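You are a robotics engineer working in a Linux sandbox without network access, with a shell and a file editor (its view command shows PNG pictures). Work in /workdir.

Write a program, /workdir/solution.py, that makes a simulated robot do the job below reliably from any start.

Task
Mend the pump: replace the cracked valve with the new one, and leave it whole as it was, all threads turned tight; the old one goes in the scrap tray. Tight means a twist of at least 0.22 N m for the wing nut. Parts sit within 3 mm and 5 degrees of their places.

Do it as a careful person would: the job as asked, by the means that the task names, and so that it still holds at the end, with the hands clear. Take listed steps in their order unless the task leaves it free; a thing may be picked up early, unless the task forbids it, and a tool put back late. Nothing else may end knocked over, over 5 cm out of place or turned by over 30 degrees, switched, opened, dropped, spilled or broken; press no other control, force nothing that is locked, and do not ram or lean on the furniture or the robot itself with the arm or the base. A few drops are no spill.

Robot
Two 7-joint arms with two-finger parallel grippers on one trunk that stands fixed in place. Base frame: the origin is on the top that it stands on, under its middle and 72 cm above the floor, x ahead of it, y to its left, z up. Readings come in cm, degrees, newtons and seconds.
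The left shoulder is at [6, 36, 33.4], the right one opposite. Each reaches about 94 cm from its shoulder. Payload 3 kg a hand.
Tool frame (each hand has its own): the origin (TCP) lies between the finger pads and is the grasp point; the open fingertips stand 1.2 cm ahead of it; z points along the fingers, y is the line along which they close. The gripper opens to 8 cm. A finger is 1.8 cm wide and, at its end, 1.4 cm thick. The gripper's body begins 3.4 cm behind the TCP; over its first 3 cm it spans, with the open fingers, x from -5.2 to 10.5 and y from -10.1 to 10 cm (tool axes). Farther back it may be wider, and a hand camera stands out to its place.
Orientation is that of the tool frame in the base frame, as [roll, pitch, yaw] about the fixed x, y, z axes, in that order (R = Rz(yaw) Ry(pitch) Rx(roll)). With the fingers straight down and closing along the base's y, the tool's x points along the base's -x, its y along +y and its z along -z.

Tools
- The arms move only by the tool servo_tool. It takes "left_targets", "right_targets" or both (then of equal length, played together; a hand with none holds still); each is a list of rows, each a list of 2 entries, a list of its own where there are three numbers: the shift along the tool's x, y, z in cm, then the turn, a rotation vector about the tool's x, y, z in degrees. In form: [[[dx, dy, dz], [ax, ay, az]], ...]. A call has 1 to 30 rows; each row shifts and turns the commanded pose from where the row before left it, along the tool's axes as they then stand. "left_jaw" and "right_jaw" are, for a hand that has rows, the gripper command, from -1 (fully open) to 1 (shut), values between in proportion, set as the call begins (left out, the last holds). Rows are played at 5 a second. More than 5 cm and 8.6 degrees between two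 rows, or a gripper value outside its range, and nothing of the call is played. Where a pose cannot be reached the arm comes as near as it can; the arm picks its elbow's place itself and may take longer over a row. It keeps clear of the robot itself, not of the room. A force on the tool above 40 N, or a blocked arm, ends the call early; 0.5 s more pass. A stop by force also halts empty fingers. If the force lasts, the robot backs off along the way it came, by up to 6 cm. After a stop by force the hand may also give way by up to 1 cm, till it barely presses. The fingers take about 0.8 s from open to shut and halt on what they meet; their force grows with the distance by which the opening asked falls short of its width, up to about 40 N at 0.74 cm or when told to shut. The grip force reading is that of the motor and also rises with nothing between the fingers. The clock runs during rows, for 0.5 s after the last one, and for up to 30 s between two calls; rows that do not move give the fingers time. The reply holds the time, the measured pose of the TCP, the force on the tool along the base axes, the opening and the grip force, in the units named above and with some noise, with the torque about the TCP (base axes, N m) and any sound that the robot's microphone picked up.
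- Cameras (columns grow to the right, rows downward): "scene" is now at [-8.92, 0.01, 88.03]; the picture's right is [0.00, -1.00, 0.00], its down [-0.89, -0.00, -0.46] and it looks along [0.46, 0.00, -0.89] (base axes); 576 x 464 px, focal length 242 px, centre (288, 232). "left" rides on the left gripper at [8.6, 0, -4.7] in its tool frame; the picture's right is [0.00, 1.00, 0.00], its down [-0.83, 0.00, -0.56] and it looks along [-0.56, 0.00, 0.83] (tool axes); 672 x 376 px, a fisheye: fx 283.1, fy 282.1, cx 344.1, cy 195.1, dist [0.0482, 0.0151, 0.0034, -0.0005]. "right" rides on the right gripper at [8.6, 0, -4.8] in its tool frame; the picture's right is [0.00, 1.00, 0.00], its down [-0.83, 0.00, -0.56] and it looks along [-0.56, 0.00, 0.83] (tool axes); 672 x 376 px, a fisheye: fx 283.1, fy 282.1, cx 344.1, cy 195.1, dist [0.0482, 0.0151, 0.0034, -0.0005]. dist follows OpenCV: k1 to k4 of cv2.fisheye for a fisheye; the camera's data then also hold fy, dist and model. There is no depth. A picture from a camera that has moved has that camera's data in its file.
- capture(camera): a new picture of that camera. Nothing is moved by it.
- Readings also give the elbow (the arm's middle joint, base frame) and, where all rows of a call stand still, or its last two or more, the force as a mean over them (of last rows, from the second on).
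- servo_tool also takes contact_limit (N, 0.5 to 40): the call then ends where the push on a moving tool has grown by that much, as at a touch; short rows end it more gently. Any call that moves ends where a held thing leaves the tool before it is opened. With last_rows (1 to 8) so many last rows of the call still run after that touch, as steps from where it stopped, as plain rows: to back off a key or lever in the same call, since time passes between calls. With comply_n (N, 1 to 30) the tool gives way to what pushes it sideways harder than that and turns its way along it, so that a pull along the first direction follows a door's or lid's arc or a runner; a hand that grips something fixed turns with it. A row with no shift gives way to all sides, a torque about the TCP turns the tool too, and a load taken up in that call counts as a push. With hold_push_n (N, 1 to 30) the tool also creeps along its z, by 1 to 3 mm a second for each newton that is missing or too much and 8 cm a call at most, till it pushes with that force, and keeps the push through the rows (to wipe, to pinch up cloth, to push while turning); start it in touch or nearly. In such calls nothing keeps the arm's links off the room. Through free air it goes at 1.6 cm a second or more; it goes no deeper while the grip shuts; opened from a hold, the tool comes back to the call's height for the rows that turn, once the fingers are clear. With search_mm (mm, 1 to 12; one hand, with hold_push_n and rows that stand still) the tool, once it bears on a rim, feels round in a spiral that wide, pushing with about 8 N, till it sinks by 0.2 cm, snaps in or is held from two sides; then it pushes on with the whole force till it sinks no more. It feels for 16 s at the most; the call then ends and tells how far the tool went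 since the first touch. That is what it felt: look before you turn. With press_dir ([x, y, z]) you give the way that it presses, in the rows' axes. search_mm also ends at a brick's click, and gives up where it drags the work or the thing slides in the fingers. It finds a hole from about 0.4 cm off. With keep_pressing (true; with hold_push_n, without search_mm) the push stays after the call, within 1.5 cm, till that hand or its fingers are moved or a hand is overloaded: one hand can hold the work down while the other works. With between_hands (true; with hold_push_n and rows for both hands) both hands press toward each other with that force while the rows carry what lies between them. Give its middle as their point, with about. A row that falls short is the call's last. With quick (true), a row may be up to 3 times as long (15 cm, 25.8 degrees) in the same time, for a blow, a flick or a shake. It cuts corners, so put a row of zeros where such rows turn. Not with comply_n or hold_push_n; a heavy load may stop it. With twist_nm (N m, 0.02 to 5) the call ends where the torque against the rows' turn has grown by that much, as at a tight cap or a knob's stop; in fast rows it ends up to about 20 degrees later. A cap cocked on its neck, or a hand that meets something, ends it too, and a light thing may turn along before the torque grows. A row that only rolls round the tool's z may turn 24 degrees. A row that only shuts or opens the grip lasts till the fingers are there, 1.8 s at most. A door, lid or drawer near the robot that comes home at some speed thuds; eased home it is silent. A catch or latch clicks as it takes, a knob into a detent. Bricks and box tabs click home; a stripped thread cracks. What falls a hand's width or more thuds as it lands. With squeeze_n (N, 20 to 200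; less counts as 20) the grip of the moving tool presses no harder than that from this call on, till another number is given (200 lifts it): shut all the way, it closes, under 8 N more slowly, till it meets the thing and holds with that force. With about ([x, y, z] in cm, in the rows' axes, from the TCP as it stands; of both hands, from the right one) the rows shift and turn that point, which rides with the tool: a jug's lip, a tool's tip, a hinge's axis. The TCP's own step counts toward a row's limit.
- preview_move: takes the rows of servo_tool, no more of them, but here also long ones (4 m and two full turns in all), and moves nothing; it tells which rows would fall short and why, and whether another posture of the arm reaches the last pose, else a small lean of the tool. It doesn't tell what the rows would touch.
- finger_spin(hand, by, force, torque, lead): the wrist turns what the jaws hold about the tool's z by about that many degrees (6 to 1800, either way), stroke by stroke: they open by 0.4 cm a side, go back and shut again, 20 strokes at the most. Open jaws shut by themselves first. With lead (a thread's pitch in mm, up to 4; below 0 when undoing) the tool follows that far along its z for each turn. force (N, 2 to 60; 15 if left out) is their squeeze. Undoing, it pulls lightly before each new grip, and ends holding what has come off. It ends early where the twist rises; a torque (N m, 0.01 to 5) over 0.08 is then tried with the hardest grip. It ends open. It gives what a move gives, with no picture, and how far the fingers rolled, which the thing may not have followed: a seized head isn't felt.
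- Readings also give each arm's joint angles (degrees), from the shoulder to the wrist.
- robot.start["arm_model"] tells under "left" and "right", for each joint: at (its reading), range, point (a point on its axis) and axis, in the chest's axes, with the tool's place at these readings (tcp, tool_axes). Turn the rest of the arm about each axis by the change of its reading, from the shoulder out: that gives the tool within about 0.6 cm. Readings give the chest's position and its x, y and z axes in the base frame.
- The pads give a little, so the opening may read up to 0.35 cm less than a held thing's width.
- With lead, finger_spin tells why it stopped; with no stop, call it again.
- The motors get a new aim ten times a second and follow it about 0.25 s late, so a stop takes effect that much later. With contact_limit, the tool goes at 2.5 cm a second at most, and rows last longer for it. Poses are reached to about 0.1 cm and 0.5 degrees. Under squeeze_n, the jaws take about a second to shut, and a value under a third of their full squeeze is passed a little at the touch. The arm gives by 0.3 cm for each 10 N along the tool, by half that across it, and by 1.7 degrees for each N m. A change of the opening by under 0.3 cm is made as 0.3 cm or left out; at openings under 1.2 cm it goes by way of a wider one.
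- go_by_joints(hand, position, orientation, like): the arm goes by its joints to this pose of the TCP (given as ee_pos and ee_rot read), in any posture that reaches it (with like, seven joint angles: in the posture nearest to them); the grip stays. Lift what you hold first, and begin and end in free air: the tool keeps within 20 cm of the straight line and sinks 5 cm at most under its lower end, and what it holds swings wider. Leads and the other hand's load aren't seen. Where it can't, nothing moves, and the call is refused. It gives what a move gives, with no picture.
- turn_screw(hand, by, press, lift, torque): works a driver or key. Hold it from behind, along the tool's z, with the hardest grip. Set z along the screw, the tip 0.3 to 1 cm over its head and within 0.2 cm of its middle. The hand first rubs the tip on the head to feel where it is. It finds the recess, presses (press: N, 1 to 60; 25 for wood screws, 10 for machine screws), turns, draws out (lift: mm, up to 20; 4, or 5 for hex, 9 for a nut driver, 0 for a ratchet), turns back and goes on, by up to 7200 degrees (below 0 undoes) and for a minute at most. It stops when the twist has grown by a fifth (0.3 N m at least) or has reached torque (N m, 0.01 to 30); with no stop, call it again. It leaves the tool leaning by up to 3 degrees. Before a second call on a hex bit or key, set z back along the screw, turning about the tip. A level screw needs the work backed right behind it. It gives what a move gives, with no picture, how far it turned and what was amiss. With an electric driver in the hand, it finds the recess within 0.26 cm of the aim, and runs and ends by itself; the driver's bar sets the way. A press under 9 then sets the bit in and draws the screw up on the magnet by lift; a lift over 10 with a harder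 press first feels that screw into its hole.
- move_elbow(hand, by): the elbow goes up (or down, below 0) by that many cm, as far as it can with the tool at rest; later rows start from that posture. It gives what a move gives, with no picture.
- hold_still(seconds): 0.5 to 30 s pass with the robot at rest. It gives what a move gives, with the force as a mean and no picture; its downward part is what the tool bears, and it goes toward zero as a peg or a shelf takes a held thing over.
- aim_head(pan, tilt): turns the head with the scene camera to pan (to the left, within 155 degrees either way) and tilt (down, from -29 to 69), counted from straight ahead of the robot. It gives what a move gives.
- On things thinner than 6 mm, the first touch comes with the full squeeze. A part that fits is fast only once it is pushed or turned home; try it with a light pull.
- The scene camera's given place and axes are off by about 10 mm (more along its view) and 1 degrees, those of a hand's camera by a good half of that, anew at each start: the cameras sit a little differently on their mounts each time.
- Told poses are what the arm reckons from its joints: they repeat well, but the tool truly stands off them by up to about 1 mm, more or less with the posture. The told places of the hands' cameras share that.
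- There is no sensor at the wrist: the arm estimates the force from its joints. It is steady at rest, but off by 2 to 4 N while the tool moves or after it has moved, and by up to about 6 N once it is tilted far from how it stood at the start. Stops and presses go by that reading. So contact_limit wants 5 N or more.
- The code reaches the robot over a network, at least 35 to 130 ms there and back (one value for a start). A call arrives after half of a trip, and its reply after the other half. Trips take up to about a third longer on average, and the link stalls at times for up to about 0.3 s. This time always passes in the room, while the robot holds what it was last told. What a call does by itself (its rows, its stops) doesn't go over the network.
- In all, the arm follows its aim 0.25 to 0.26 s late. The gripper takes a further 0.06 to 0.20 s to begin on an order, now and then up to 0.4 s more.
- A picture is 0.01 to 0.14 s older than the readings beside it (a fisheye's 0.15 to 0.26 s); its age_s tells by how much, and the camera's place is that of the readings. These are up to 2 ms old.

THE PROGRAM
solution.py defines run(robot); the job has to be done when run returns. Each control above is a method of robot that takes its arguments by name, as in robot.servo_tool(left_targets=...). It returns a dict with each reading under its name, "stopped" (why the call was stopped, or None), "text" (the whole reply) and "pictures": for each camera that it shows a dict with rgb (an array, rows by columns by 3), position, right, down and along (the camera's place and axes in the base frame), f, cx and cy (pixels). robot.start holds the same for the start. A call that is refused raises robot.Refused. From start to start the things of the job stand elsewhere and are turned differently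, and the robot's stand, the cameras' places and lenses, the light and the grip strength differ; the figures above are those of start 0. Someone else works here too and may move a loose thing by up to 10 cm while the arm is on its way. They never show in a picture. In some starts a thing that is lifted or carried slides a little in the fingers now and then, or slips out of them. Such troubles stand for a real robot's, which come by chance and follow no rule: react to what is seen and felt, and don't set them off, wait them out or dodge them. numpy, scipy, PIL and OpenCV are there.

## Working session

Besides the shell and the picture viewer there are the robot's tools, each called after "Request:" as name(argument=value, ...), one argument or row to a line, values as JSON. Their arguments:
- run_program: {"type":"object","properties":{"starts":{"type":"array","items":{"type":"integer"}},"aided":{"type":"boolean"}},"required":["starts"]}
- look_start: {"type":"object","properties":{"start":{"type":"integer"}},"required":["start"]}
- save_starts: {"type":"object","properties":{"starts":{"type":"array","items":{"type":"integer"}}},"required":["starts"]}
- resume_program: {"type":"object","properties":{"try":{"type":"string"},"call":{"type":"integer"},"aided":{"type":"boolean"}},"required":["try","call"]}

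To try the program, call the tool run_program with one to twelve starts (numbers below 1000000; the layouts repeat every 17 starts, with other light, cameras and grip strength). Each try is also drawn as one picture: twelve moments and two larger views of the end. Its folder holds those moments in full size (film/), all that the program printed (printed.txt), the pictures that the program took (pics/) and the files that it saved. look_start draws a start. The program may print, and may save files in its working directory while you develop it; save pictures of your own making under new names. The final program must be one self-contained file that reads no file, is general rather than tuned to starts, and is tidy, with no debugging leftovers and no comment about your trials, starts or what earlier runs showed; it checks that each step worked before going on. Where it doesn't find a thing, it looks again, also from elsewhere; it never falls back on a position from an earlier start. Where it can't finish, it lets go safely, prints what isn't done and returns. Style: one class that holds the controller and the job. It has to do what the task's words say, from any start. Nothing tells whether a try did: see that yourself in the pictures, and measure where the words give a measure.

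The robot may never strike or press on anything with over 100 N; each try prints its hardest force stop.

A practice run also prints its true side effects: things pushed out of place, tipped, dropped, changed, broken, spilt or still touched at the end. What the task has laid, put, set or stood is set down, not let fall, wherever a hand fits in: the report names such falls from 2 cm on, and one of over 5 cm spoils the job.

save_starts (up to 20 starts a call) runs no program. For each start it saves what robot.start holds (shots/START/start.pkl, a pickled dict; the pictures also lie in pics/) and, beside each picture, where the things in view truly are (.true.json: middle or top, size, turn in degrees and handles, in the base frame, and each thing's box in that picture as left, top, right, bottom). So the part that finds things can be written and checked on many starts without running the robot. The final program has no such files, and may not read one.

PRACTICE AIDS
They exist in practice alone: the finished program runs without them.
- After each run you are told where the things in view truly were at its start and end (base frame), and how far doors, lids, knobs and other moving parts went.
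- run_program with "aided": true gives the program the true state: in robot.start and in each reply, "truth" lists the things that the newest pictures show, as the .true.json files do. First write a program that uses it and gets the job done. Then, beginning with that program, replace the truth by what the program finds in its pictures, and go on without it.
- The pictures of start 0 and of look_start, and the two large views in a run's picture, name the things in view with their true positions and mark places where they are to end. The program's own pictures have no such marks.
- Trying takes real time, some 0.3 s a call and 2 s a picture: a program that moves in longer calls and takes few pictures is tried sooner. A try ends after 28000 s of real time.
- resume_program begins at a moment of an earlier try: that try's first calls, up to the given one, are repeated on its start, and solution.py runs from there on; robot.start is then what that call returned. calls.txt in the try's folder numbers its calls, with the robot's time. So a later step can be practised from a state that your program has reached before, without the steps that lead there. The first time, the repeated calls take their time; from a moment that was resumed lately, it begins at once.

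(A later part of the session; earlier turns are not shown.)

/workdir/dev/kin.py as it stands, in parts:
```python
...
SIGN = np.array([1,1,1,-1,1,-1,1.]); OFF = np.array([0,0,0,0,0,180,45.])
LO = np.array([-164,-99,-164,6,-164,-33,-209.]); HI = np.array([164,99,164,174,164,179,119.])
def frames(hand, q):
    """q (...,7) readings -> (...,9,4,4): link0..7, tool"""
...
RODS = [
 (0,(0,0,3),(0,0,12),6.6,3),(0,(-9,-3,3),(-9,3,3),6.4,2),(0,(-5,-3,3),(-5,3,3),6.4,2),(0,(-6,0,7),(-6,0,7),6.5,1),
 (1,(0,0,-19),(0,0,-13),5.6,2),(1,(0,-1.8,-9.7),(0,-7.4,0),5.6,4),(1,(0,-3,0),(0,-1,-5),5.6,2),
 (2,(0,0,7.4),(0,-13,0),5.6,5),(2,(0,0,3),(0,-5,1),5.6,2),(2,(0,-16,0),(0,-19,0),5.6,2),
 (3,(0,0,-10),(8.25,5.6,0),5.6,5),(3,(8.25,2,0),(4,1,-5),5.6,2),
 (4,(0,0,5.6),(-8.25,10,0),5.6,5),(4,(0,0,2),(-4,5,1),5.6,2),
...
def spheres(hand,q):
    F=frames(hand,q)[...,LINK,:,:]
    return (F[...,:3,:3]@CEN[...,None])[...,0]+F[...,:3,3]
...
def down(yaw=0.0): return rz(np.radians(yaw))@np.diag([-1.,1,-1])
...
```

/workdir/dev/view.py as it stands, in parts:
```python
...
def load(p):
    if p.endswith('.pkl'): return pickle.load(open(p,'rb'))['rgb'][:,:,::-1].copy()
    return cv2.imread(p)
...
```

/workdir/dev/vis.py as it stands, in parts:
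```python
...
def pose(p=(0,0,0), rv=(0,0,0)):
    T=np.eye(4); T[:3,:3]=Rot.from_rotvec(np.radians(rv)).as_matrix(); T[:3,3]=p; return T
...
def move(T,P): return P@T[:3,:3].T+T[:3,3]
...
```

View /tmp/a.png

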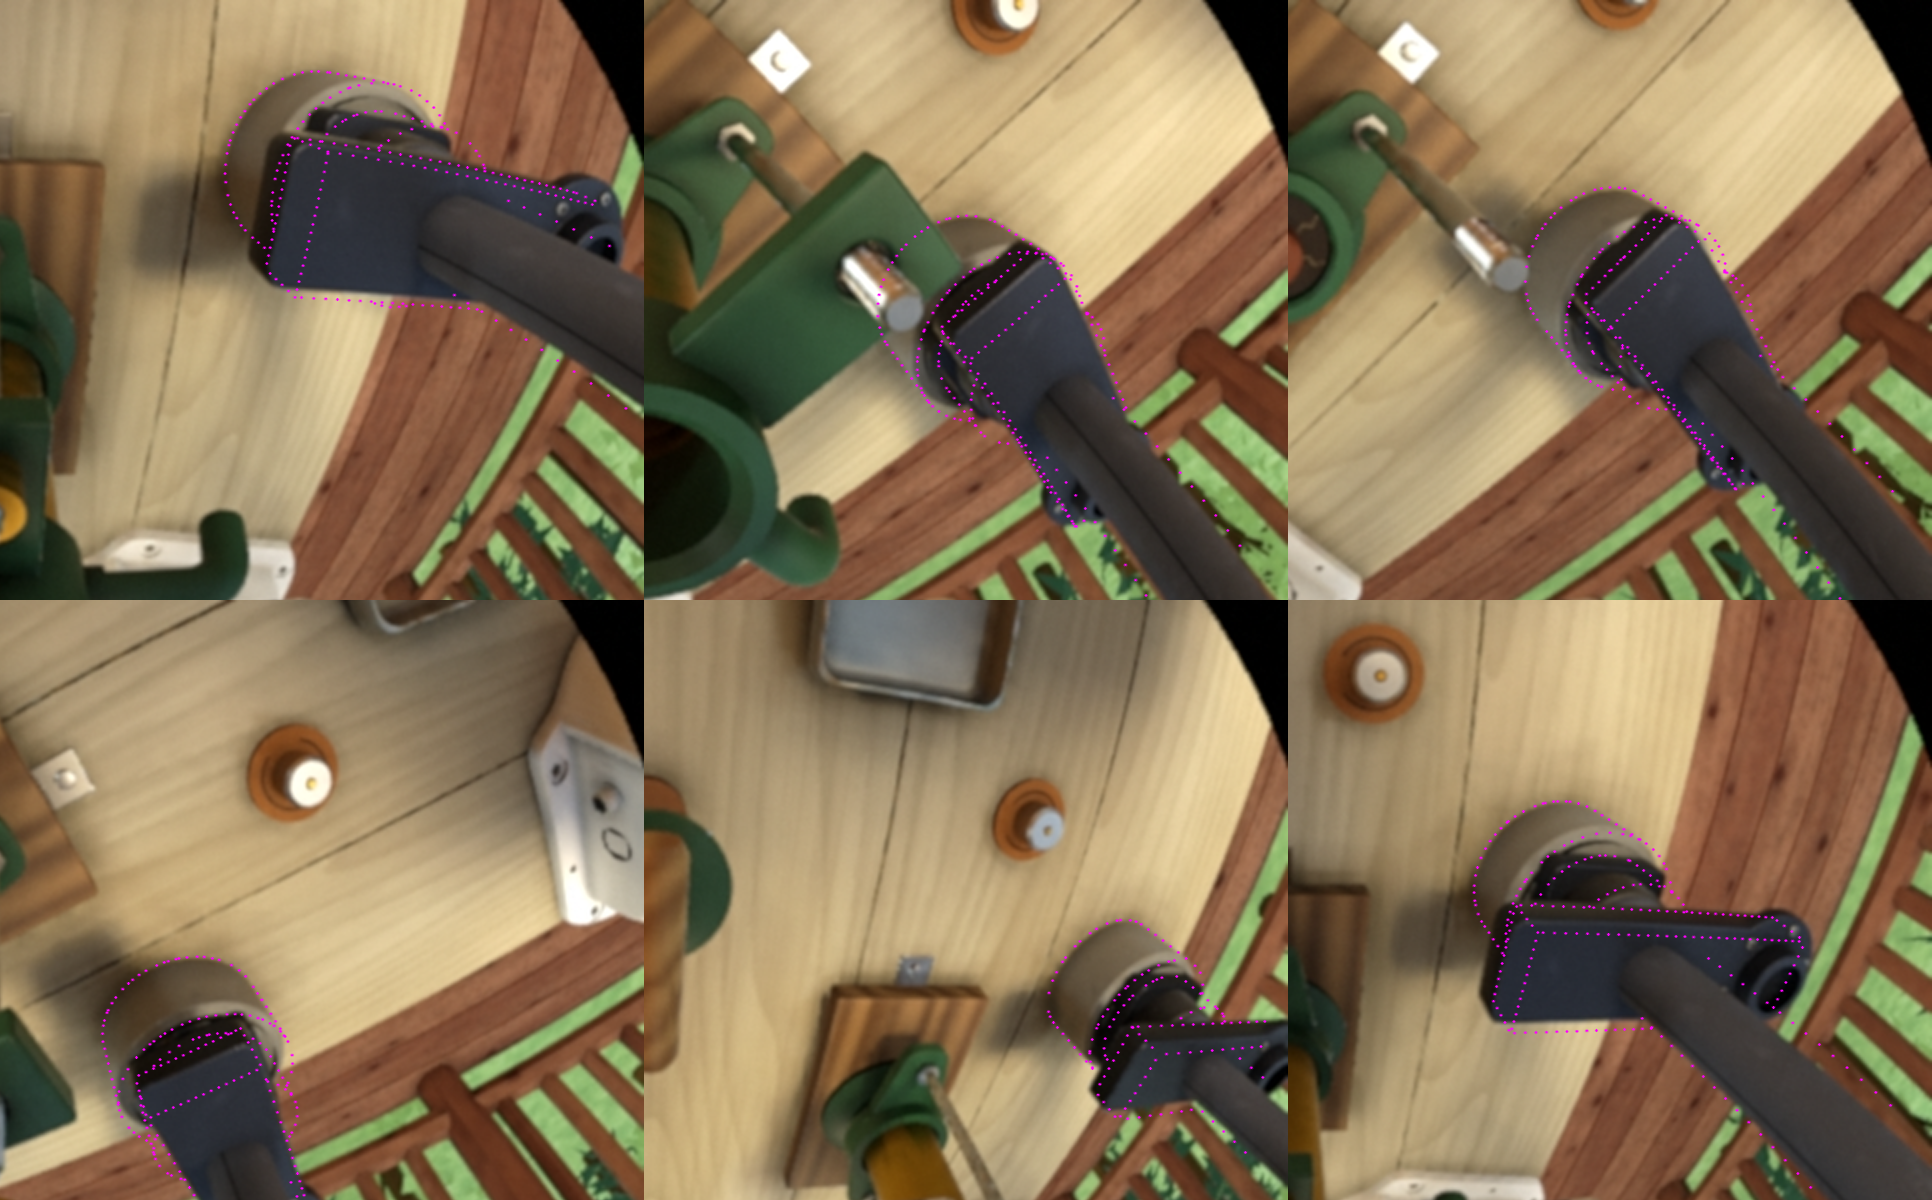

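```bash
cd /workdir; cat > dev/plan.py <<'E'
import sys; sys.path.insert(0,'/workdir/dev')
import numpy as np, json, time
from vis import pose, mk, move, Rot
from kin import frames, LO, HI, RODS, down, lean
import kin
def solve(T, Q, rounds=25):
    """damped least squares; T (N,4,4), Q (N,7)"""
    Q=np.array(Q,float); 
    for _ in range(rounds):
        F=frames('right',Q); tool=F[:,8]
        ax=F[:,1:8,:3,2]*kin.SIGN[:,None]
        J=np.concatenate([np.cross(ax,tool[:,None,:3,3]-F[:,1:8,:3,3])/20,ax],2)
        e=np.c_[(T[:,:3,3]-tool[:,:3,3])/20,Rot.from_matrix(T[:,:3,:3]@tool[:,:3,:3].transpose(0,2,1)).as_rotvec()]
        d=(J@np.linalg.solve(J.transpose(0,2,1)@J+1e-3*np.eye(6),e[...,None]))[...,0]
        d*=np.minimum(1,0.4/(np.abs(d).max(1,keepdims=True)+1e-9))
        Q=np.clip(Q+np.degrees(d),LO+3,HI-3)
    return Q,np.linalg.norm(e,axis=1)<0.004
def body(T,half,r=0): return (np.linalg.inv(T),np.array(half,float),r)
def post(T,r,z0,z1,x=0,y=0): return body(T@pose((x,y,(z0+z1)/2)),(0,0,(z1-z0)/2),r)
def slab(T,xs,ys,zs): return body(T@pose((sum(xs)/2,sum(ys)/2,sum(zs)/2)),(np.ptp(xs)/2,np.ptp(ys)/2,np.ptp(zs)/2))
def dist(b,P):
    d=np.maximum(np.abs(move(b[0],P))-b[1],0)
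    return np.hypot(np.maximum(np.hypot(d[...,0],d[...,1])-b[2],0),d[...,2])
I=np.eye(4)
MAST=[post(I,5,0,6.5),post(I,4,6,9),slab(I,(-9.5,7.6),(-2.6,2.6),(8.3,11.3)),post(pose((-1,0,11),(0,-11.5,0)),1.8,0,80)]
def pump_obs(P,barrel=True):
    o=[slab(P,(-9.5,9.5),(-5.5,5.5),(0,1.8)),post(P,0.4,0,20.4,x=6.4),post(P,0.4,0,20.4,x=-6.4),slab(P,(-7.8,7.8),(-3.4,3.4),(0,5.0))]
    if barrel: o+=[post(P,3.1,0,19.9),slab(P,(-7.9,7.9),(-1.4,1.4),(18,18.9)),slab(P,(-.8,.8),(0,9.2),(14.5,18.5))]
    return o
LINK,CEN,RAD=kin.LINK,kin.CEN,kin.RAD
DIS=LINK>=5; PROX=LINK<=2
def gaps(Q,obs,other,width=4,fobs=None):
    F=frames('right',Q); S=(F[:,LINK,:3,:3]@CEN[...,None])[...,0]+F[:,LINK,:3,3]
    fin=np.array([[0,s*(width/2+y),z] for s in(1,-1) for y,z in((0.7,0.2),(1.3,-1.6),(2,-3))]); fr=np.array([1,1.2,1.3]*2)
    FS=(F[:,8,None,:3,:3]@fin[...,None])[...,0]+F[:,8,None,:3,3]
    A=np.concatenate([S,FS],1); R=np.r_[RAD,fr]; Lk=np.r_[LINK,[9]*6]
    def pair(a,ra,b,rb):
        d2=(a*a).sum(-1)[:,:,None]+(b*b).sum(-1)[...,None,:]-2*a@np.swapaxes(b,-1,-2)
        return (np.sqrt(np.maximum(d2,0))-ra[:,None]-rb).min((1,2))
    own=pair(A[:,Lk>=5],R[Lk>=5],A[:,Lk<=2],R[Lk<=2])
    fore=pair(A[:,Lk>=8],R[Lk>=8],A[:,Lk==5],R[Lk==5])
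    oth=pair(A[:,Lk>=3],R[Lk>=3],other,RAD)
    mast=np.min([(dist(b,A[:,Lk>=3])-R[Lk>=3]).min(1) for b in MAST],0)
    m=(Lk>=3)&(Lk<9)
    env=np.min([(dist(b,A[:,m])-R[m]).min(1) for b in obs]+[(A[:,m,2]-R[m]).min(1)]+[(dist(b,FS)-fr).min(1)+1 for b in fobs or []],0)
    return np.c_[own,oth,mast,env,fore]
def seeds(T,swings=(0,)):
    p=T[:,:3,3]-20.7*T[:,:3,2]; az=np.degrees(np.arctan2(p[:,1]+36,p[:,0]-6))
    yaw=np.degrees(np.arctan2(-T[:,1,0],-T[:,0,0]))
    out=[]
    for s in swings:
        q=np.zeros((len(T),7)); q[:,0]=az-s; q[:,1]=15; q[:,2]=s; q[:,3]=135; q[:,5]=30; q[:,6]=(az-yaw+209)%360-209
        out.append(q)
    return np.concatenate(out),np.tile(T,(len(swings),1,1))
def layout(i):
    d={}
    for cam in('scene','left','right'):
        j=json.load(open(f'/workdir/shots/{i}/pics/000_{cam}.true.json'))
        for t in (j if isinstance(j,list) else j.get('things',j)): d.setdefault(t['name'],t)
    return d
if __name__=='__main__':
    for i in range(17):
        d=layout(i); print(i,{k:(v['centre'][:2],v['yaw']) for k,v in d.items() if k in('pump plunger','new valve','scrap tray','leaflet')})
E
python3 dev/plan.py; cat shots/0/pics/000_scene.true.json | tr -d ' \n' | cut -c1-900
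```

```text
0 {'new valve': ([11.8, -11.1], -87.0), 'pump plunger': ([17.0, 10.0], -90.0), 'leaflet': ([47.8, 32.5], -83.0)}
1 {'new valve': ([17.4, -2.5], 149.0), 'pump plunger': ([12.0, 15.0], -90.0), 'leaflet': ([35.8, 34.5], -77.0)}
2 {'new valve': ([19.5, -6.9], -126.0), 'pump plunger': ([12.0, 15.0], -90.0), 'leaflet': ([31.5, 41.5], -75.0)}
3 {'new valve': ([20.4, -6.6], -96.0), 'pump plunger': ([12.0, 15.0], -90.0), 'leaflet': ([36.1, 37.8], -93.0)}
4 {'new valve': ([21.8, -8.5], -160.0), 'pump plunger': ([12.0, 5.0], -90.0), 'leaflet': ([36.3, 35.5], -78.0)}
5 {'new valve': ([24.9, -10.3], 20.0), 'pump plunger': ([12.0, 15.0], -90.0), 'leaflet': ([36.5, 44.6], -90.0)}
6 {'new valve': ([19.5, -2.3], -11.0), 'pump plunger': ([12.0, 15.0], -90.0), 'leaflet': ([29.4, 45.8], -90.0)}
7 {'new valve': ([23.5, 7.5], 129.0), 'pump plunger': ([12.0, 15.0], -90.0), 'leaflet': ([31.0, 51.7], -89.0)}
8 {'new valve': ([17.4, -10.6], -123.0), 'pump plunger': ([12.0, 15.0], -90.0), 'leaflet': ([36.1, 48.4], -93.0)}
9 {'new valve': ([22.7, 7.4], -102.0), 'pump plunger': ([12.0, 15.0], -90.0), 'leaflet': ([30.5, 47.0], -102.0)}
10 {'new valve': ([16.0, -5.0], 63.0), 'pump plunger': ([12.0, 15.0], -90.0), 'leaflet': ([36.2, 51.4], -78.0)}
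11 {'new valve': ([17.6, -2.7], -81.0), 'pump plunger': ([17.0, 15.0], -90.0), 'leaflet': ([36.2, 50.6], -75.0)}
12 {'new valve': ([30.5, 11.8], 18.0), 'pump plunger': ([17.0, 20.0], -90.0), 'leaflet': ([42.8, 40.4], -76.0)}
13 {'new valve': ([9.6, 2.0], -163.0), 'pump plunger': ([17.0, 20.0], -90.0), 'leaflet': ([49.5, 39.9], -93.0)}
14 {'new valve': ([0.3, 22.4], -159.0), 'pump plunger': ([12.0, 15.0], -90.0), 'leaflet': ([33.8, 37.0], -74.0)}
15 {'new valve': ([20.2, -2.4], -176.0), 'pump plunger': ([17.0, 20.0], -90.0), 'leaflet': ([43.9, 37.1], -71.0)}
16 {'new valve': ([16.7, -3.5], -153.0), 'pump plunger': ([12.0, 15.0], -90.0), 'leaflet': ([32.0, 42.5], -89.0)}
{"time_s":0.0,"things":[{"name":"newvalve","centre":[11.8,-11.1,1.1],"size":[5.0,5.0,2.1],"yaw":-87.0,"tilt":0,"foot_top_z":[0.0,2.1],"box":[316,299,331,314]},{"name":"pumpbarrel","centre":[13.9,10.0,12.6],"size":[15.8,12.3,14.5],"yaw":-90.0,"tilt":0,"foot_top_z":[5.4,19.9],"box":[232,269,285,308]},{"name":"pumpplunger","centre":[17.0,10.0,17.9],"size":[7.2,6.0,16.1],"yaw":-90.0,"tilt":0,"foot_top_z":[9.9,26.0],"box":[242,262,269,282]},{"name":"wingnut","centre":[17.0,16.4,20.1],"size":[3.8,1.6,2.4],"yaw":-90.0,"tilt":0,"foot_top_z":[18.9,21.3],"box":[229,269,242,276]},{"name":"wingnut","centre":[17.0,3.6,20.1],"size":[3.8,1.6,2.4],"yaw":-90.0,"tilt":0,"foot_top_z":[18.9,21.3],"box":[273,269,287,276]},{"name":"scrap","top":[21.5,-23.0,0.4],"size":[11.4,9.4],"yaw":-92.0},{"name":"leaflet","centre":[47.8,32.5,13.3],"size":[42.0,19.3,26.5],"yaw":-83.0,"tilt":0,"foot_top_z":[0.0,26.5],"box":
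```

```bash
cd /workdir; cat > dev/f1.py <<'E'
from plan import *
np.set_printoptions(precision=1,suppress=True,linewidth=200)
def tent(c,yaw):
    T=pose((c[0],c[1],0),(0,0,yaw)); return [slab(T,(-21,21),(-w,w),(0,h)) for w,h in((9.7,9),(6.5,18),(3.3,26.5))]
def tilt(yaw,a,b): return down(yaw)@Rot.from_rotvec(np.radians([a,b,0])).as_matrix()
def left(q1,q2=-60): return kin.spheres('left',np.array([q1,q2,0,60,0,60,0]))
def best(Ts,obs,oth,w,fobs=None):
    Q,T=seeds(np.array(Ts),(0,-30,30)); Q,ok=solve(T,Q); G=gaps(Q,obs,oth,w,fobs); G[~ok]=-9
    return Q,G,np.tile(np.arange(len(Ts)),3)
if __name__=='__main__':
  for pump in[(12,15),(17,20),(17,15),(12,5)]:
    P=pose((*pump,0),(0,0,90)); obs=pump_obs(P); nut=move(P,np.array([6.4,0,21.6]))
    print('pump',pump)
    opts=[(y,a,b) for y in range(30,200,15) for a in(-20,-10,0,10,20) for b in(-20,-10,0,10,20)]
    offs=[(2.3*np.cos(t),2.3*np.sin(t),0) for t in np.arange(6)*np.pi/3]
    Q,T=seeds(np.array([mk(nut+o,tilt(*op)) for o in offs for op in opts])); Q,ok=solve(T,Q)
    for q1 in (20,30,40,50,60,70,80,-100,-110,-120,-130,-140):
        G=gaps(Q,obs,left(q1,-60 if q1>0 else 60),0); G[~ok]=-9
        sc=G[:,:3].min(1).reshape(6,-1).min(0); o=np.array(opts); mag=np.hypot(o[:,1],o[:,2])
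        print('  q1',q1,' | '.join(f'{opts[np.argmax(np.where(mag<=m,sc,-99))]} {sc[mag<=m].max():.1f}' for m in(0,10,15,20,30)))
E
cd dev; time python3 f1.py
```

```text
pump (12, 15)Traceback (most recent call last):
  File "/workdir/dev/f1.py", line 18, in <module>
    G=gaps(Q,obs,left(q1,-60 if q1>0 else 60),0); G[~ok]=-9
  File "/workdir/dev/plan.py", line 33, in gaps
    F=frames('right',Q); S=(F[:,LINK,:3,:3]@CEN[...,None])[...,0]+F[:,LINK,:3,3]
                           ~~~~~~~~~~~~~~~~~~~~~~~~~~~~~~~~~~~~~~^~~~~~~~~~~~~~~
ValueError: operands could not be broadcast together with shapes (1800,80,3) (80,1800,3) 

real	0m0.482s
user	0m0.604s
sys	0m0.058s
```

```bash
cd /workdir/dev; sed -i 's/S=(F\[:,LINK,:3,:3\]@CEN\[...,None\])\[...,0\]+F\[:,LINK,:3,3\]/S=(F[:,LINK]@np.c_[CEN,np.ones(len(CEN))][...,None])[...,:3,0]/' plan.py; time python3 f1.py
```

```text
pump (12, 15)
  q1 20 (105, 0, 0) -0.8 | (105, 0, -10) 0.5 | (165, 10, -10) 0.8 | (105, 0, -20) 1.2 | (165, 20, -20) 2.4
  q1 30 (120, 0, 0) 0.5 | (105, 0, -10) 1.7 | (120, -10, -10) 1.9 | (105, 0, -20) 2.4 | (120, -20, -20) 3.5
  q1 40 (120, 0, 0) 1.7 | (105, 0, -10) 2.5 | (120, -10, -10) 2.8 | (105, 0, -20) 3.6 | (105, -20, -20) 4.2
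  q1 50 (135, 0, 0) 2.3 | (135, 0, -10) 3.1 | (150, 10, -10) 3.4 | (135, 0, -20) 4.2 | (150, 10, -20) 4.4
  q1 60 (135, 0, 0) 2.4 | (135, 0, -10) 3.2 | (135, 10, -10) 3.3 | (135, 0, -20) 4.1 | (90, -20, -20) 4.7
  q1 70 (90, 0, 0) 1.9 | (135, 0, -10) 3.1 | (135, 10, -10) 3.3 | (135, 0, -20) 3.9 | (75, -20, -20) 5.0
  q1 80 (75, 0, 0) 1.7 | (75, 0, -10) 2.6 | (75, -10, -10) 3.1 | (120, 0, -20) 3.5 | (75, -20, -20) 4.5
  q1 -100 (90, 0, 0) 2.3 | (90, 0, -10) 3.2 | (90, -10, -10) 3.7 | (105, 0, -20) 3.9 | (75, -20, -20) 5.2
  q1 -110 (90, 0, 0) 2.2 | (90, 0, -10) 3.0 | (90, -10, -10) 3.6 | (135, 0, -20) 3.8 | (90, -20, -20) 5.0
  q1 -120 (135, 0, 0) 1.6 | (150, 0, -10) 2.8 | (150, 10, -10) 3.3 | (150, 0, -20) 3.8 | (90, -20, -20) 4.8
  q1 -130 (105, 0, 0) 1.3 | (150, 0, -10) 2.2 | (150, 10, -10) 2.7 | (150, 0, -20) 3.1 | (150, 20, -20) 4.0
  q1 -140 (105, 0, 0) 0.6 | (105, 0, -10) 1.5 | (105, -10, -10) 2.0 | (105, 0, -20) 2.5 | (165, 20, -20) 3.5
pump (17, 20)
  q1 20 (165, 0, 0) 1.0 | (150, 0, -10) 2.0 | (135, -10, -10) 2.0 | (165, 0, -20) 3.0 | (180, 20, -20) 3.8
  q1 30 (165, 0, 0) 1.3 | (165, 0, -10) 2.1 | (165, 10, -10) 2.7 | (165, 0, -20) 3.0 | (165, 20, -20) 4.1
  q1 40 (120, 0, 0) 0.8 | (165, 0, -10) 2.0 | (165, 10, -10) 2.6 | (165, 0, -20) 2.8 | (105, -20, -20) 4.0
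  q1 50 (105, 0, 0) 0.6 | (105, 0, -10) 1.5 | (105, -10, -10) 2.0 | (165, 0, -20) 2.6 | (105, -20, -20) 3.4
  q1 60 (150, 0, 0) 0.2 | (150, 0, -10) 1.0 | (150, 10, -10) 1.5 | (90, 0, -20) 2.0 | (90, -20, -20) 2.9
  q1 70 (150, 0, 0) -0.5 | (90, 0, -10) 0.4 | (90, -10, -10) 1.1 | (150, 0, -20) 1.3 | (90, -20, -20) 2.4
  q1 80 (150, 0, 0) -1.4 | (150, 0, -10) -0.4 | (90, -10, -10) 0.3 | (150, 0, -20) 0.4 | (150, 20, -20) 1.6
  q1 -100 (90, 0, 0) -0.8 | (150, 0, -10) 0.3 | (135, 10, -10) 1.0 | (150, 0, -20) 1.2 | (135, 20, -20) 2.7
  q1 -110 (135, 0, 0) 0.4 | (135, 0, -10) 1.4 | (135, 10, -10) 1.8 | (150, 0, -20) 2.4 | (90, -20, -20) 2.9
  q1 -120 (120, 0, 0) 1.2 | (105, 0, -10) 2.1 | (105, -10, -10) 2.3 | (105, 0, -20) 3.2 | (105, -20, -20) 3.7
  q1 -130 (120, 0, 0) 1.4 | (120, 0, -10) 2.2 | (120, -10, -10) 2.7 | (120, 0, -20) 3.1 | (105, -20, -20) 4.1
  q1 -140 (120, 0, 0) 1.2 | (120, 0, -10) 2.0 | (120, -10, -10) 2.5 | (120, 0, -20) 2.9 | (120, -20, -20) 3.9
pump (17, 15)
  q1 20 (120, 0, 0) 3.0 | (120, 0, -10) 4.0 | (120, -10, -10) 4.3 | (120, 0, -20) 5.0 | (180, 20, -20) 6.1
  q1 30 (165, 0, 0) 4.1 | (120, 0, -10) 5.3 | (120, -10, -10) 5.5 | (120, 0, -20) 6.3 | (120, -20, -20) 6.8
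  q1 40 (150, 0, 0) 4.8 | (150, 0, -10) 5.7 | (150, 10, -10) 6.1 | (150, 0, -20) 6.6 | (165, 20, -20) 7.4
  q1 50 (150, 0, 0) 4.7 | (150, 0, -10) 5.5 | (150, 10, -10) 6.0 | (150, 0, -20) 6.4 | (150, 20, -20) 7.4
  q1 60 (105, 0, 0) 4.1 | (90, 0, -10) 5.3 | (90, -10, -10) 5.7 | (90, 0, -20) 6.2 | (150, 20, -20) 7.2
  q1 70 (135, 0, 0) 3.7 | (90, 0, -10) 4.7 | (90, -10, -10) 5.2 | (90, 0, -20) 5.6 | (90, -20, -20) 6.5
  q1 80 (135, 0, 0) 3.0 | (135, 0, -10) 3.9 | (135, 10, -10) 4.3 | (135, 0, -20) 4.8 | (75, -20, -20) 5.9
  q1 -100 (120, 0, 0) 3.6 | (135, 0, -10) 4.8 | (120, 10, -10) 5.0 | (135, 0, -20) 5.7 | (135, 10, -20) 6.4
  q1 -110 (105, 0, 0) 4.5 | (105, 0, -10) 5.5 | (90, -10, -10) 5.8 | (105, 0, -20) 6.6 | (90, -20, -20) 7.3
  q1 -120 (105, 0, 0) 4.8 | (105, 0, -10) 5.6 | (105, -10, -10) 6.2 | (105, 0, -20) 6.5 | (105, -20, -20) 7.6
  q1 -130 (150, 0, 0) 4.4 | (105, 0, -10) 5.5 | (105, -10, -10) 6.0 | (105, 0, -20) 6.3 | (105, -20, -20) 7.4
  q1 -140 (165, 0, 0) 4.2 | (165, 0, -10) 5.0 | (165, 10, -10) 5.5 | (165, 0, -20) 6.0 | (165, 20, -20) 6.9
pump (12, 5)
  q1 20 (150, 0, 0) 1.9 | (120, -10, 0) 5.0 | (150, -10, -10) 6.5 | (90, -20, 0) 7.3 | (120, -20, -20) 8.3
  q1 30 (30, 0, 0) 1.9 | (120, -10, 0) 5.0 | (165, -10, -10) 6.5 | (105, -20, 0) 8.2 | (135, -20, -20) 9.0
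  q1 40 (30, 0, 0) 1.9 | (120, -10, 0) 5.0 | (165, -10, -10) 6.5 | (105, -20, 0) 8.7 | (150, -20, -20) 9.6
  q1 50 (30, 0, 0) 1.9 | (120, -10, 0) 5.0 | (165, -10, -10) 6.5 | (105, -20, 0) 8.7 | (150, -20, -20) 10.3
  q1 60 (30, 0, 0) 1.9 | (120, -10, 0) 5.0 | (165, -10, -10) 6.5 | (105, -20, 0) 8.7 | (150, -20, -20) 10.3
  q1 70 (30, 0, 0) 1.9 | (120, -10, 0) 5.0 | (165, -10, -10) 6.5 | (105, -20, 0) 8.7 | (150, -20, -20) 9.8
  q1 80 (30, 0, 0) 1.9 | (120, -10, 0) 5.0 | (165, -10, -10) 6.5 | (105, -20, 0) 8.7 | (75, -20, 20) 9.9
  q1 -100 (30, 0, 0) 1.9 | (120, -10, 0) 5.0 | (165, -10, -10) 6.5 | (105, -20, 0) 8.7 | (75, -20, 20) 9.9
  q1 -110 (30, 0, 0) 1.9 | (120, -10, 0) 5.0 | (165, -10, -10) 6.5 | (105, -20, 0) 8.7 | (150, -20, -20) 10.3
  q1 -120 (30, 0, 0) 1.9 | (120, -10, 0) 5.0 | (165, -10, -10) 6.5 | (105, -20, 0) 8.7 | (150, -20, -20) 10.3
  q1 -130 (30, 0, 0) 1.9 | (120, -10, 0) 5.0 | (165, -10, -10) 6.5 | (105, -20, 0) 8.7 | (150, -20, -20) 10.3
  q1 -140 (30, 0, 0) 1.9 | (120, -10, 0) 5.0 | (165, -10, -10) 6.5 | (105, -20, 0) 8.7 | (150, -20, -20) 9.6
real	0m9.248s
user	0m7.921s
sys	0m1.523s
```

```bash
cd /workdir/dev; cat > f2.py <<'E'
from f1 import *
import sys
def things(i):
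    d={}
    for t in json.load(open(f'/workdir/shots/{i}/pics/000_scene.true.json'))['things']: d.setdefault(t['name'],t)
    return d
def show(name,opts,Ts,obs,oth,w,fobs=None,mags=None,lim=(0,)):
    Q,G,k=best(Ts,obs,oth,w,fobs); sc=np.minimum(G[:,:3].min(1)-1.5,G[:,3]); out=[]
    m=np.array(mags)[k] if mags is not None else np.zeros(len(k))
    for l in lim:
        j=np.argmax(np.where(m<=l,sc,-99)); out.append(f'{opts[k[j]]} {G[j,:4]} q3={Q[j,2]:.0f}')
    print('  ',name,' | '.join(out))
seen=set()
for i in range(17):
    d=things(i); pp=d['pump plunger']['centre']; P=pose((*pp[:2],0),(0,0,90)); nut=move(P,np.array([6.4,0,0]))
    oth=left(-np.degrees(np.arctan2(nut[1]-36,nut[0]-6))-10); leaf=tent(d['leaflet']['centre'],d['leaflet']['yaw'])
    print(i,pp[:2],d['scrap'],d['new valve']['centre'][:2]) if 0 else print(i,pp[:2],d['scrap']['top'][:2],d['scrap']['yaw'],d['new valve']['centre'][:2])
    if tuple(pp) not in seen:
        seen.add(tuple(pp))
        o=[(y,0,b) for y in(90,270) for b in(-15,0,15)]; show('plunger',o,[mk((*pp[:2],25.1),tilt(*x)) for x in o],leaf,oth,4,mags=[abs(x[2]) for x in o],lim=(0,15))
        for y in(48,132,228,312): show('barrel',[y],[mk((*pp[:2],18.3),down(y))],leaf+pump_obs(P,False)[1:3],oth,8)
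        for y in(52,128,232,308): show('seat',[y],[mk((*pp[:2],7.5),down(y))],leaf+pump_obs(P,False),oth,3.5)
    tr=pose((*d['scrap']['top'][:2],0),(0,0,d['scrap']['yaw'])); walls=[slab(tr,(-6,6),(s*4.8,s*5),(0,2.2)) for s in(1,-1)]+[slab(tr,(s*5.8,s*6),(-5,5),(0,2.2)) for s in(1,-1)]
    key=tuple(d['scrap']['top'])
    if key not in seen:
        seen.add(key)
        o=[(y,a,b,x0,y0) for y in range(0,360,15) for a in(-30,-15,0,15,30) for b in(-45,-30,-15,0,15,30) for x0,y0 in((0,0),(2,1),(-2,1),(2,-1),(-2,-1))]
        show('tray',o,[mk(move(tr,np.array([x[3],x[4],3.0])),tilt(*x[:3])) for x in o],leaf+pump_obs(P,False)+walls,oth,3.5,mags=[np.hypot(*x[1:3]) for x in o],lim=(0,15,22,30,45))
    v=d['new valve']['centre']
    o=[(y,0,b) for y in range(0,360,10) for b in(-50,-40,-30,-20,-10,0,10,20)]
    show('valve',o,[mk((*v[:2],2.0),tilt(*x)) for x in o],leaf+pump_obs(P,False)+walls,oth,4,pump_obs(P,False)+walls,mags=[abs(x[2]) for x in o],lim=(0,20,50))
E
time python3 f2.py
```

```text
0 [17.0, 10.0] [21.5, -23.0] -92.0 [11.8, -11.1]
   plunger (90, 0, 0) [13.  14.5  8.7 20.1] q3=-34 | (270, 0, -15) [14.7 11.3  9.6 19.9] q3=30
   barrel 48 [12.5 12.2  7.   2.6] q3=30
   barrel 132 [12.5 16.6  7.   2.6] q3=30
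   barrel 228 [12.5 11.6  7.   2.6] q3=-0
   barrel 312 [-9. -9. -9. -9.] q3=-3
   seat 52 [12.6 12.6  1.9  1.3] q3=-20
   seat 128 [12.5 15.5  2.1  1.3] q3=0
   seat 232 [12.6 12.6  4.7  1.3] q3=-20
   seat 308 [12.6 10.6  2.1  1.3] q3=-21
   tray (255, 0, 0, 0, 0) [ 7.4 38.6 15.1  3.9] q3=-3 | (255, 0, 0, 0, 0) [ 7.4 38.6 15.1  3.9] q3=-3 | (255, 0, 0, 0, 0) [ 7.4 38.6 15.1  3.9] q3=-3 | (255, 0, 0, 0, 0) [ 7.4 38.6 15.1  3.9] q3=-3 | (255, 0, 0, 0, 0) [ 7.4 38.6 15.1  3.9] q3=-3
   valve (0, 0, 0) [-9. -9. -9. -9.] q3=0 | (350, 0, 20) [ 8.2 27.3  5.   3.2] q3=31 | (350, 0, 20) [ 8.2 27.3  5.   3.2] q3=31
1 [12.0, 15.0] [4.0, -21.0] 0.0 [17.4, -2.5]
   plunger (270, 0, 0) [14.1  5.6  5.2 14.7] q3=32 | (90, 0, 15) [15.7  7.   7.3 14.3] q3=-1
   barrel 48 [13.7  6.7  4.8  2.6] q3=28
   barrel 132 [13.7 10.7  4.8  2.6] q3=28
   barrel 228 [13.7  5.7  4.8  2.6] q3=28
   barrel 312 [-9. -9. -9. -9.] q3=-23
   seat 52 [13.7  7.   3.2  1.3] q3=0
   seat 128 [13.7  9.3  3.2  1.3] q3=0
   seat 232 [13.7  7.   3.2  1.3] q3=0
   seat 308 [-9. -9. -9. -9.] q3=-28
   tray (285, 0, 0, 2, 1) [ 3.3 35.9  4.8  3.9] q3=10 | (285, 0, 0, 2, 1) [ 3.3 35.9  4.8  3.9] q3=10 | (285, 0, 0, 2, 1) [ 3.3 35.9  4.8  3.9] q3=10 | (285, 0, 0, 2, 1) [ 3.3 35.9  4.8  3.9] q3=10 | (285, 0, 0, 2, 1) [ 3.3 35.9  4.8  3.9] q3=10
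   valve (140, 0, 0) [ 9.2 26.9  4.4  4.8] q3=0 | (140, 0, -10) [ 9.3 26.9  5.2  3.8] q3=31 | (140, 0, -10) [ 9.3 26.9  5.2  3.8] q3=31
2 [12.0, 15.0] [4.0, -21.0] 0.0 [19.5, -6.9]
   valve (120, 0, 0) [ 8.2 31.5  6.6  4.8] q3=0 | (120, 0, 0) [ 8.2 31.5  6.6  4.8] q3=0 | (120, 0, 0) [ 8.2 31.5  6.6  4.8] q3=0
3 [12.0, 15.0] [4.0, -21.0] 0.0 [20.4, -6.6]
   valve (180, 0, 0) [ 8.6 28.3  6.7  4.8] q3=2 | (180, 0, 0) [ 8.6 28.3  6.7  4.8] q3=2 | (180, 0, 0) [ 8.6 28.3  6.7  4.8] q3=2
4 [12.0, 5.0] [20.4, -24.4] -115.0 [21.8, -8.5]
   plunger (90, 0, 0) [11.3 19.3  5.9 17.8] q3=-34 | (90, 0, 0) [11.3 19.3  5.9 17.8] q3=-34
   barrel 48 [10.7 16.4  3.8  2.6] q3=-33
   barrel 132 [10.7 19.8  3.8  2.6] q3=-33
   barrel 228 [10.7 15.9  3.8  2.6] q3=-33
   barrel 312 [-9. -9. -9. -9.] q3=24
   seat 52 [10.7 16.9 -0.3  1.3] q3=0
   seat 128 [10.7 19.2 -0.6  1.3] q3=22
   seat 232 [10.7 16.9  0.   1.3] q3=22
   seat 308 [-9. -9. -9. -9.] q3=-30
   tray (255, 0, 0, -2, -1) [ 7.6 39.3 14.1  4. ] q3=2 | (255, 0, 0, -2, -1) [ 7.6 39.3 14.1  4. ] q3=2 | (255, 0, 0, -2, -1) [ 7.6 39.3 14.1  4. ] q3=2 | (255, 0, 0, -2, -1) [ 7.6 39.3 14.1  4. ] q3=2 | (255, 0, 0, -2, -1) [ 7.6 39.3 14.1  4. ] q3=2
   valve (100, 0, 0) [ 8.2 34.1  6.8  3.5] q3=-4 | (280, 0, 10) [ 7.6 30.4  8.   4. ] q3=34 | (280, 0, 10) [ 7.6 30.4  8.   4. ] q3=34
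5 [12.0, 15.0] [4.0, -21.0] 0.0 [24.9, -10.3]
   valve (260, 0, 0) [ 8.1 33.6  8.7  4.8] q3=-0 | (260, 0, 0) [ 8.1 33.6  8.7  4.8] q3=-0 | (260, 0, 0) [ 8.1 33.6  8.7  4.8] q3=-0
6 [12.0, 15.0] [4.0, -21.0] 0.0 [19.5, -2.3]
   valve (150, 0, 0) [ 9.7 26.5  6.1  4.8] q3=5 | (150, 0, 0) [ 9.7 26.5  6.1  4.8] q3=5 | (150, 0, 0) [ 9.7 26.5  6.1  4.8] q3=5
7 [12.0, 15.0] [18.8, -12.4] -47.0 [23.5, 7.5]
   tray (0, 0, 0, 0, 0) [-9. -9. -9. -9.] q3=0 | (255, 0, -15, 2, 1) [ 8.  34.   6.2  3.8] q3=-27 | (255, 0, -15, 2, 1) [ 8.  34.   6.2  3.8] q3=-27 | (255, 0, -15, 2, 1) [ 8.  34.   6.2  3.8] q3=-27 | (255, 0, -15, 2, 1) [ 8.  34.   6.2  3.8] q3=-27
   valve (140, 0, 0) [12.9 20.8  8.   3.2] q3=13 | (130, 0, -10) [12.4 21.5  8.   3.8] q3=22 | (130, 0, -10) [12.4 21.5  8.   3.8] q3=22
8 [12.0, 15.0] [4.0, -21.0] 0.0 [17.4, -10.6]
   valve (280, 0, 0) [ 7.3 29.2  5.8  4.3] q3=18 | (280, 0, 0) [ 7.3 29.2  5.8  4.3] q3=18 | (280, 0, 0) [ 7.3 29.2  5.8  4.3] q3=18
9 [12.0, 15.0] [4.0, -21.0] 0.0 [22.7, 7.4]
   valve (130, 0, 0) [12.8 20.3  6.3  2.7] q3=12 | (140, 0, -10) [12.4 21.4  8.2  3.4] q3=23 | (140, 0, -10) [12.4 21.4  8.2  3.4] q3=23
10 [12.0, 15.0] [4.0, -21.0] 0.0 [16.0, -5.0]
   valve (130, 0, 0) [ 8.3 28.6  3.5  4.8] q3=0 | (120, 0, -10) [ 8.  29.5  4.5  3.8] q3=37 | (120, 0, -10) [ 8.  29.5  4.5  3.8] q3=37
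11 [17.0, 15.0] [9.0, -21.0] 0.0 [17.6, -2.7]
   plunger (90, 0, 0) [14.4  9.1  9.2 17.8] q3=-0 | (90, 0, 0) [14.4  9.1  9.2 17.8] q3=-0
   barrel 48 [14.   7.7  8.8  2.6] q3=27
   barrel 132 [14.  12.2  8.3  2.6] q3=0
   barrel 228 [14.   6.8  7.9  2.6] q3=-27
   barrel 312 [-9. -9. -9. -9.] q3=-16
   seat 52 [14.   7.7  4.4  1.3] q3=20
   seat 128 [14.  10.9  5.9  1.3] q3=20
   seat 232 [14.   7.7  6.6  1.3] q3=-20
   seat 308 [14.   5.9  5.9  1.3] q3=-21
   tray (225, 0, 0, 2, 1) [ 4.4 39.   8.1  4. ] q3=12 | (225, 0, 0, 2, 1) [ 4.4 39.   8.1  4. ] q3=12 | (225, 0, 0, 2, 1) [ 4.4 39.   8.1  4. ] q3=12 | (225, 0, 0, 2, 1) [ 4.4 39.   8.1  4. ] q3=12 | (225, 0, 0, 2, 1) [ 4.4 39.   8.1  4. ] q3=12
   valve (140, 0, 0) [ 9.2 27.2  4.6  2.7] q3=0 | (140, 0, -10) [ 9.3 25.3  5.4  3.5] q3=32 | (140, 0, -10) [ 9.3 25.3  5.4  3.5] q3=32
12 [17.0, 20.0] [9.0, -16.0] 0.0 [30.5, 11.8]
   plunger (90, 0, 0) [15.6  3.4  9.6 17. ] q3=-28 | (90, 0, -15) [14.1  5.2  8.8 17.3] q3=2
   barrel 48 [15.3  3.7 10.1  2.6] q3=0
   barrel 132 [15.3  6.3  8.7  2.6] q3=-25
   barrel 228 [15.3  2.4 10.1  2.6] q3=0
   barrel 312 [-9. -9. -9. -9.] q3=-23
   seat 52 [15.4  3.1  7.6  1.3] q3=-20
   seat 128 [15.4  5.   7.6  1.3] q3=-20
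   seat 232 [15.4  3.1 10.3  1.3] q3=20
   seat 308 [15.4  1.4  7.3  1.3] q3=-23
   tray (285, 0, 0, 2, -1) [ 6.3 25.8  3.3  3.6] q3=-1 | (135, 0, -15, 2, 1) [ 4.6 28.4  8.4  3.1] q3=-24 | (135, 0, -15, 2, 1) [ 4.6 28.4  8.4  3.1] q3=-24 | (135, 0, -15, 2, 1) [ 4.6 28.4  8.4  3.1] q3=-24 | (135, 0, -15, 2, 1) [ 4.6 28.4  8.4  3.1] q3=-24
   valve (180, 0, 0) [14.8 20.  12.5  3.7] q3=16 | (180, 0, 0) [14.8 20.  12.5  3.7] q3=16 | (180, 0, 0) [14.8 20.  12.5  3.7] q3=16
13 [17.0, 20.0] [9.0, -16.0] 0.0 [9.6, 2.0]
   valve (40, 0, 0) [10.1 16.7 -1.7  4.8] q3=0 | (340, 0, 20) [10.7 17.5 -0.6  1.8] q3=37 | (220, 0, -40) [13.9 11.5 -0.1 -1.8] q3=-13
14 [12.0, 15.0] [17.1, -4.4] -5.0 [0.3, 22.4]
   tray (150, 0, 0, 2, -1) [ 8.5 29.2  5.5  4. ] q3=-2 | (150, 0, 0, 2, -1) [ 8.5 29.2  5.5  4. ] q3=-2 | (150, 0, 0, 2, -1) [ 8.5 29.2  5.5  4. ] q3=-2 | (150, 0, 0, 2, -1) [ 8.5 29.2  5.5  4. ] q3=-2 | (150, 0, 0, 2, -1) [ 8.5 29.2  5.5  4. ] q3=-2
   valve (120, 0, 0) [15.9 -0.3  0.6  2.1] q3=0 | (120, 0, -20) [14.7  1.7  1.   0.2] q3=16 | (120, 0, -20) [14.7  1.7  1.   0.2] q3=16
15 [17.0, 20.0] [9.0, -16.0] 0.0 [20.2, -2.4]
   valve (190, 0, 0) [ 9.6 23.9  6.4  4.8] q3=0 | (190, 0, 0) [ 9.6 23.9  6.4  4.8] q3=0 | (190, 0, 0) [ 9.6 23.9  6.4  4.8] q3=0
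16 [12.0, 15.0] [4.0, -21.0] 0.0 [16.7, -3.5]
   valve (140, 0, 0) [ 9.1 27.5  3.7  4.8] q3=1 | (130, 0, -10) [ 8.4 28.4  4.8  3.8] q3=28 | (130, 0, -10) [ 8.4 28.4  4.8  3.8] q3=28
real	0m19.492s
user	0m15.271s
sys	0m4.385s
```

```bash
cd /workdir/dev; cat > f3.py <<'E'
from f1 import *
for p in[(6,-20,3),(21.5,-23,3),(11.8,-11.1,2),(18.8,-12.4,3),(9,-16,3)]:
    o=[(y,a,b) for y in range(0,360,15) for a in(-30,-15,0,15,30) for b in(-45,-30,-15,0,15,30)]
    Q,G,k=best([mk(p,tilt(*x)) for x in o],[],left(55),3.5); sc=np.minimum(G[:,:3].min(1)-1.5,G[:,3]); m=np.array([np.hypot(*x[1:]) for x in o])[k]
    print(p)
    for l,q5 in((0,180),(15,50),(30,50),(45,50),(15,100),(30,100)):
        s=np.where((m<=l)&(np.abs(Q[:,4])<q5),sc,-99); j=s.argmax(); print('   ',l,q5,o[k[j]],G[j],Q[j].round()) if s[j]>-5 else print('   ',l,q5,'-')
F=frames('left',np.array([55,-60,0,60,0,60,0])); print(F[:,:3,3])
E
python3 f3.py; grep -o "preview_move([^)]*)" e*.py | head -3; grep -n "go_by_joints" e*.py | head
```

```text
(6, -20, 3)
    0 180 (285, 0, 0) [ 3.3 35.9  4.8  5.8  4.9] [  57.   13.   10.  170. -139.    4.  -79.]
    15 50 -
    30 50 -
    45 50 (15, 30, 30) [ 4.8 30.6  2.9  1.   7.5] [106.  13. -22. 168.  29.  45.  39.]
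    15 100 -
    30 100 -
(21.5, -23, 3)
    0 180 (255, 0, 0) [ 7.4 39.1 15.1  5.8  7.6] [ 65.  14.  -3. 167. 122.   1.  45.]
    15 50 -
    30 50 (30, 0, 30) [ 6.4 42.1 14.9  3.2  7.5] [  3.  11.  30. 169.  -6.  32.  10.]
    45 50 (30, 0, 30) [ 6.4 42.1 14.9  3.2  7.5] [  3.  11.  30. 169.  -6.  32.  10.]
    15 100 -
    30 100 (30, 0, 30) [ 6.4 42.1 14.9  3.2  7.5] [  3.  11.  30. 169.  -6.  32.  10.]
(11.8, -11.1, 2)
    0 180 -
    15 50 (120, -15, 0) [ 7.3 32.7  3.3  3.   4.5] [ 37.  14.  34. 171.  12.   9. -61.]
    30 50 (150, -15, -15) [ 7.6 31.2  4.3  2.8  6.6] [  26.   16.   42.  169.   28.   13. -109.]
    45 50 (150, -15, -15) [ 7.6 31.2  4.3  2.8  6.6] [  26.   16.   42.  169.   28.   13. -109.]
    15 100 (90, -15, 0) [ 8.2 26.6  4.9  3.   5.1] [ 84.  13.  -1. 166.  78.  15. -84.]
    30 100 (90, -15, 0) [ 8.2 26.6  4.9  3.   5.1] [ 84.  13.  -1. 166.  78.  15. -84.]
(18.8, -12.4, 3)
    0 180 -
    15 50 (105, 0, 15) [ 7.9 31.8  7.2  4.6  6.1] [ 74.  10. -13. 168. -32.  16. -13.]
    30 50 (105, 0, 15) [ 7.9 31.8  7.2  4.6  6.1] [ 74.  10. -13. 168. -32.  16. -13.]
    45 50 (105, 0, 15) [ 7.9 31.8  7.2  4.6  6.1] [ 74.  10. -13. 168. -32.  16. -13.]
    15 100 (345, 0, 15) [ 8.2 30.4  6.6  4.6  7.6] [ 73.  10.  -5. 166.  71.  17.  12.]
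    30 100 (345, 0, 15) [ 8.2 30.4  6.6  4.6  7.6] [ 73.  10.  -5. 166.  71.  17.  12.]
(9, -16, 3)
    0 180 -
    15 50 -
    30 50 (75, 0, 30) [ 6.3 28.6  3.5  3.2  7.5] [ 46.  10.  29. 169.  -8.  33.  10.]
    45 50 (75, -15, 30) [ 6.1 30.5  4.6  3.   5.6] [ 67.  10.   7. 168.  23.  35. -23.]
    15 100 -
    30 100 (75, 0, 30) [ 6.3 28.6  3.5  3.2  7.5] [ 46.  10.  29. 169.  -8.  33.  10.]
[[  6.   36.    0. ]
 [  6.   36.   33.4]
 [  6.   36.   33.4]
 [ -9.7  58.4  49.2]
 [ -7.3  55.   56.3]
 [-12.1  61.8  94.7]
 [-12.1  61.8  94.7]
 [-14.6  65.4 102.4]
 [ -4.3  50.7 112.7]]
e6.py:preview_move(**{h+'_targets': rows})
```

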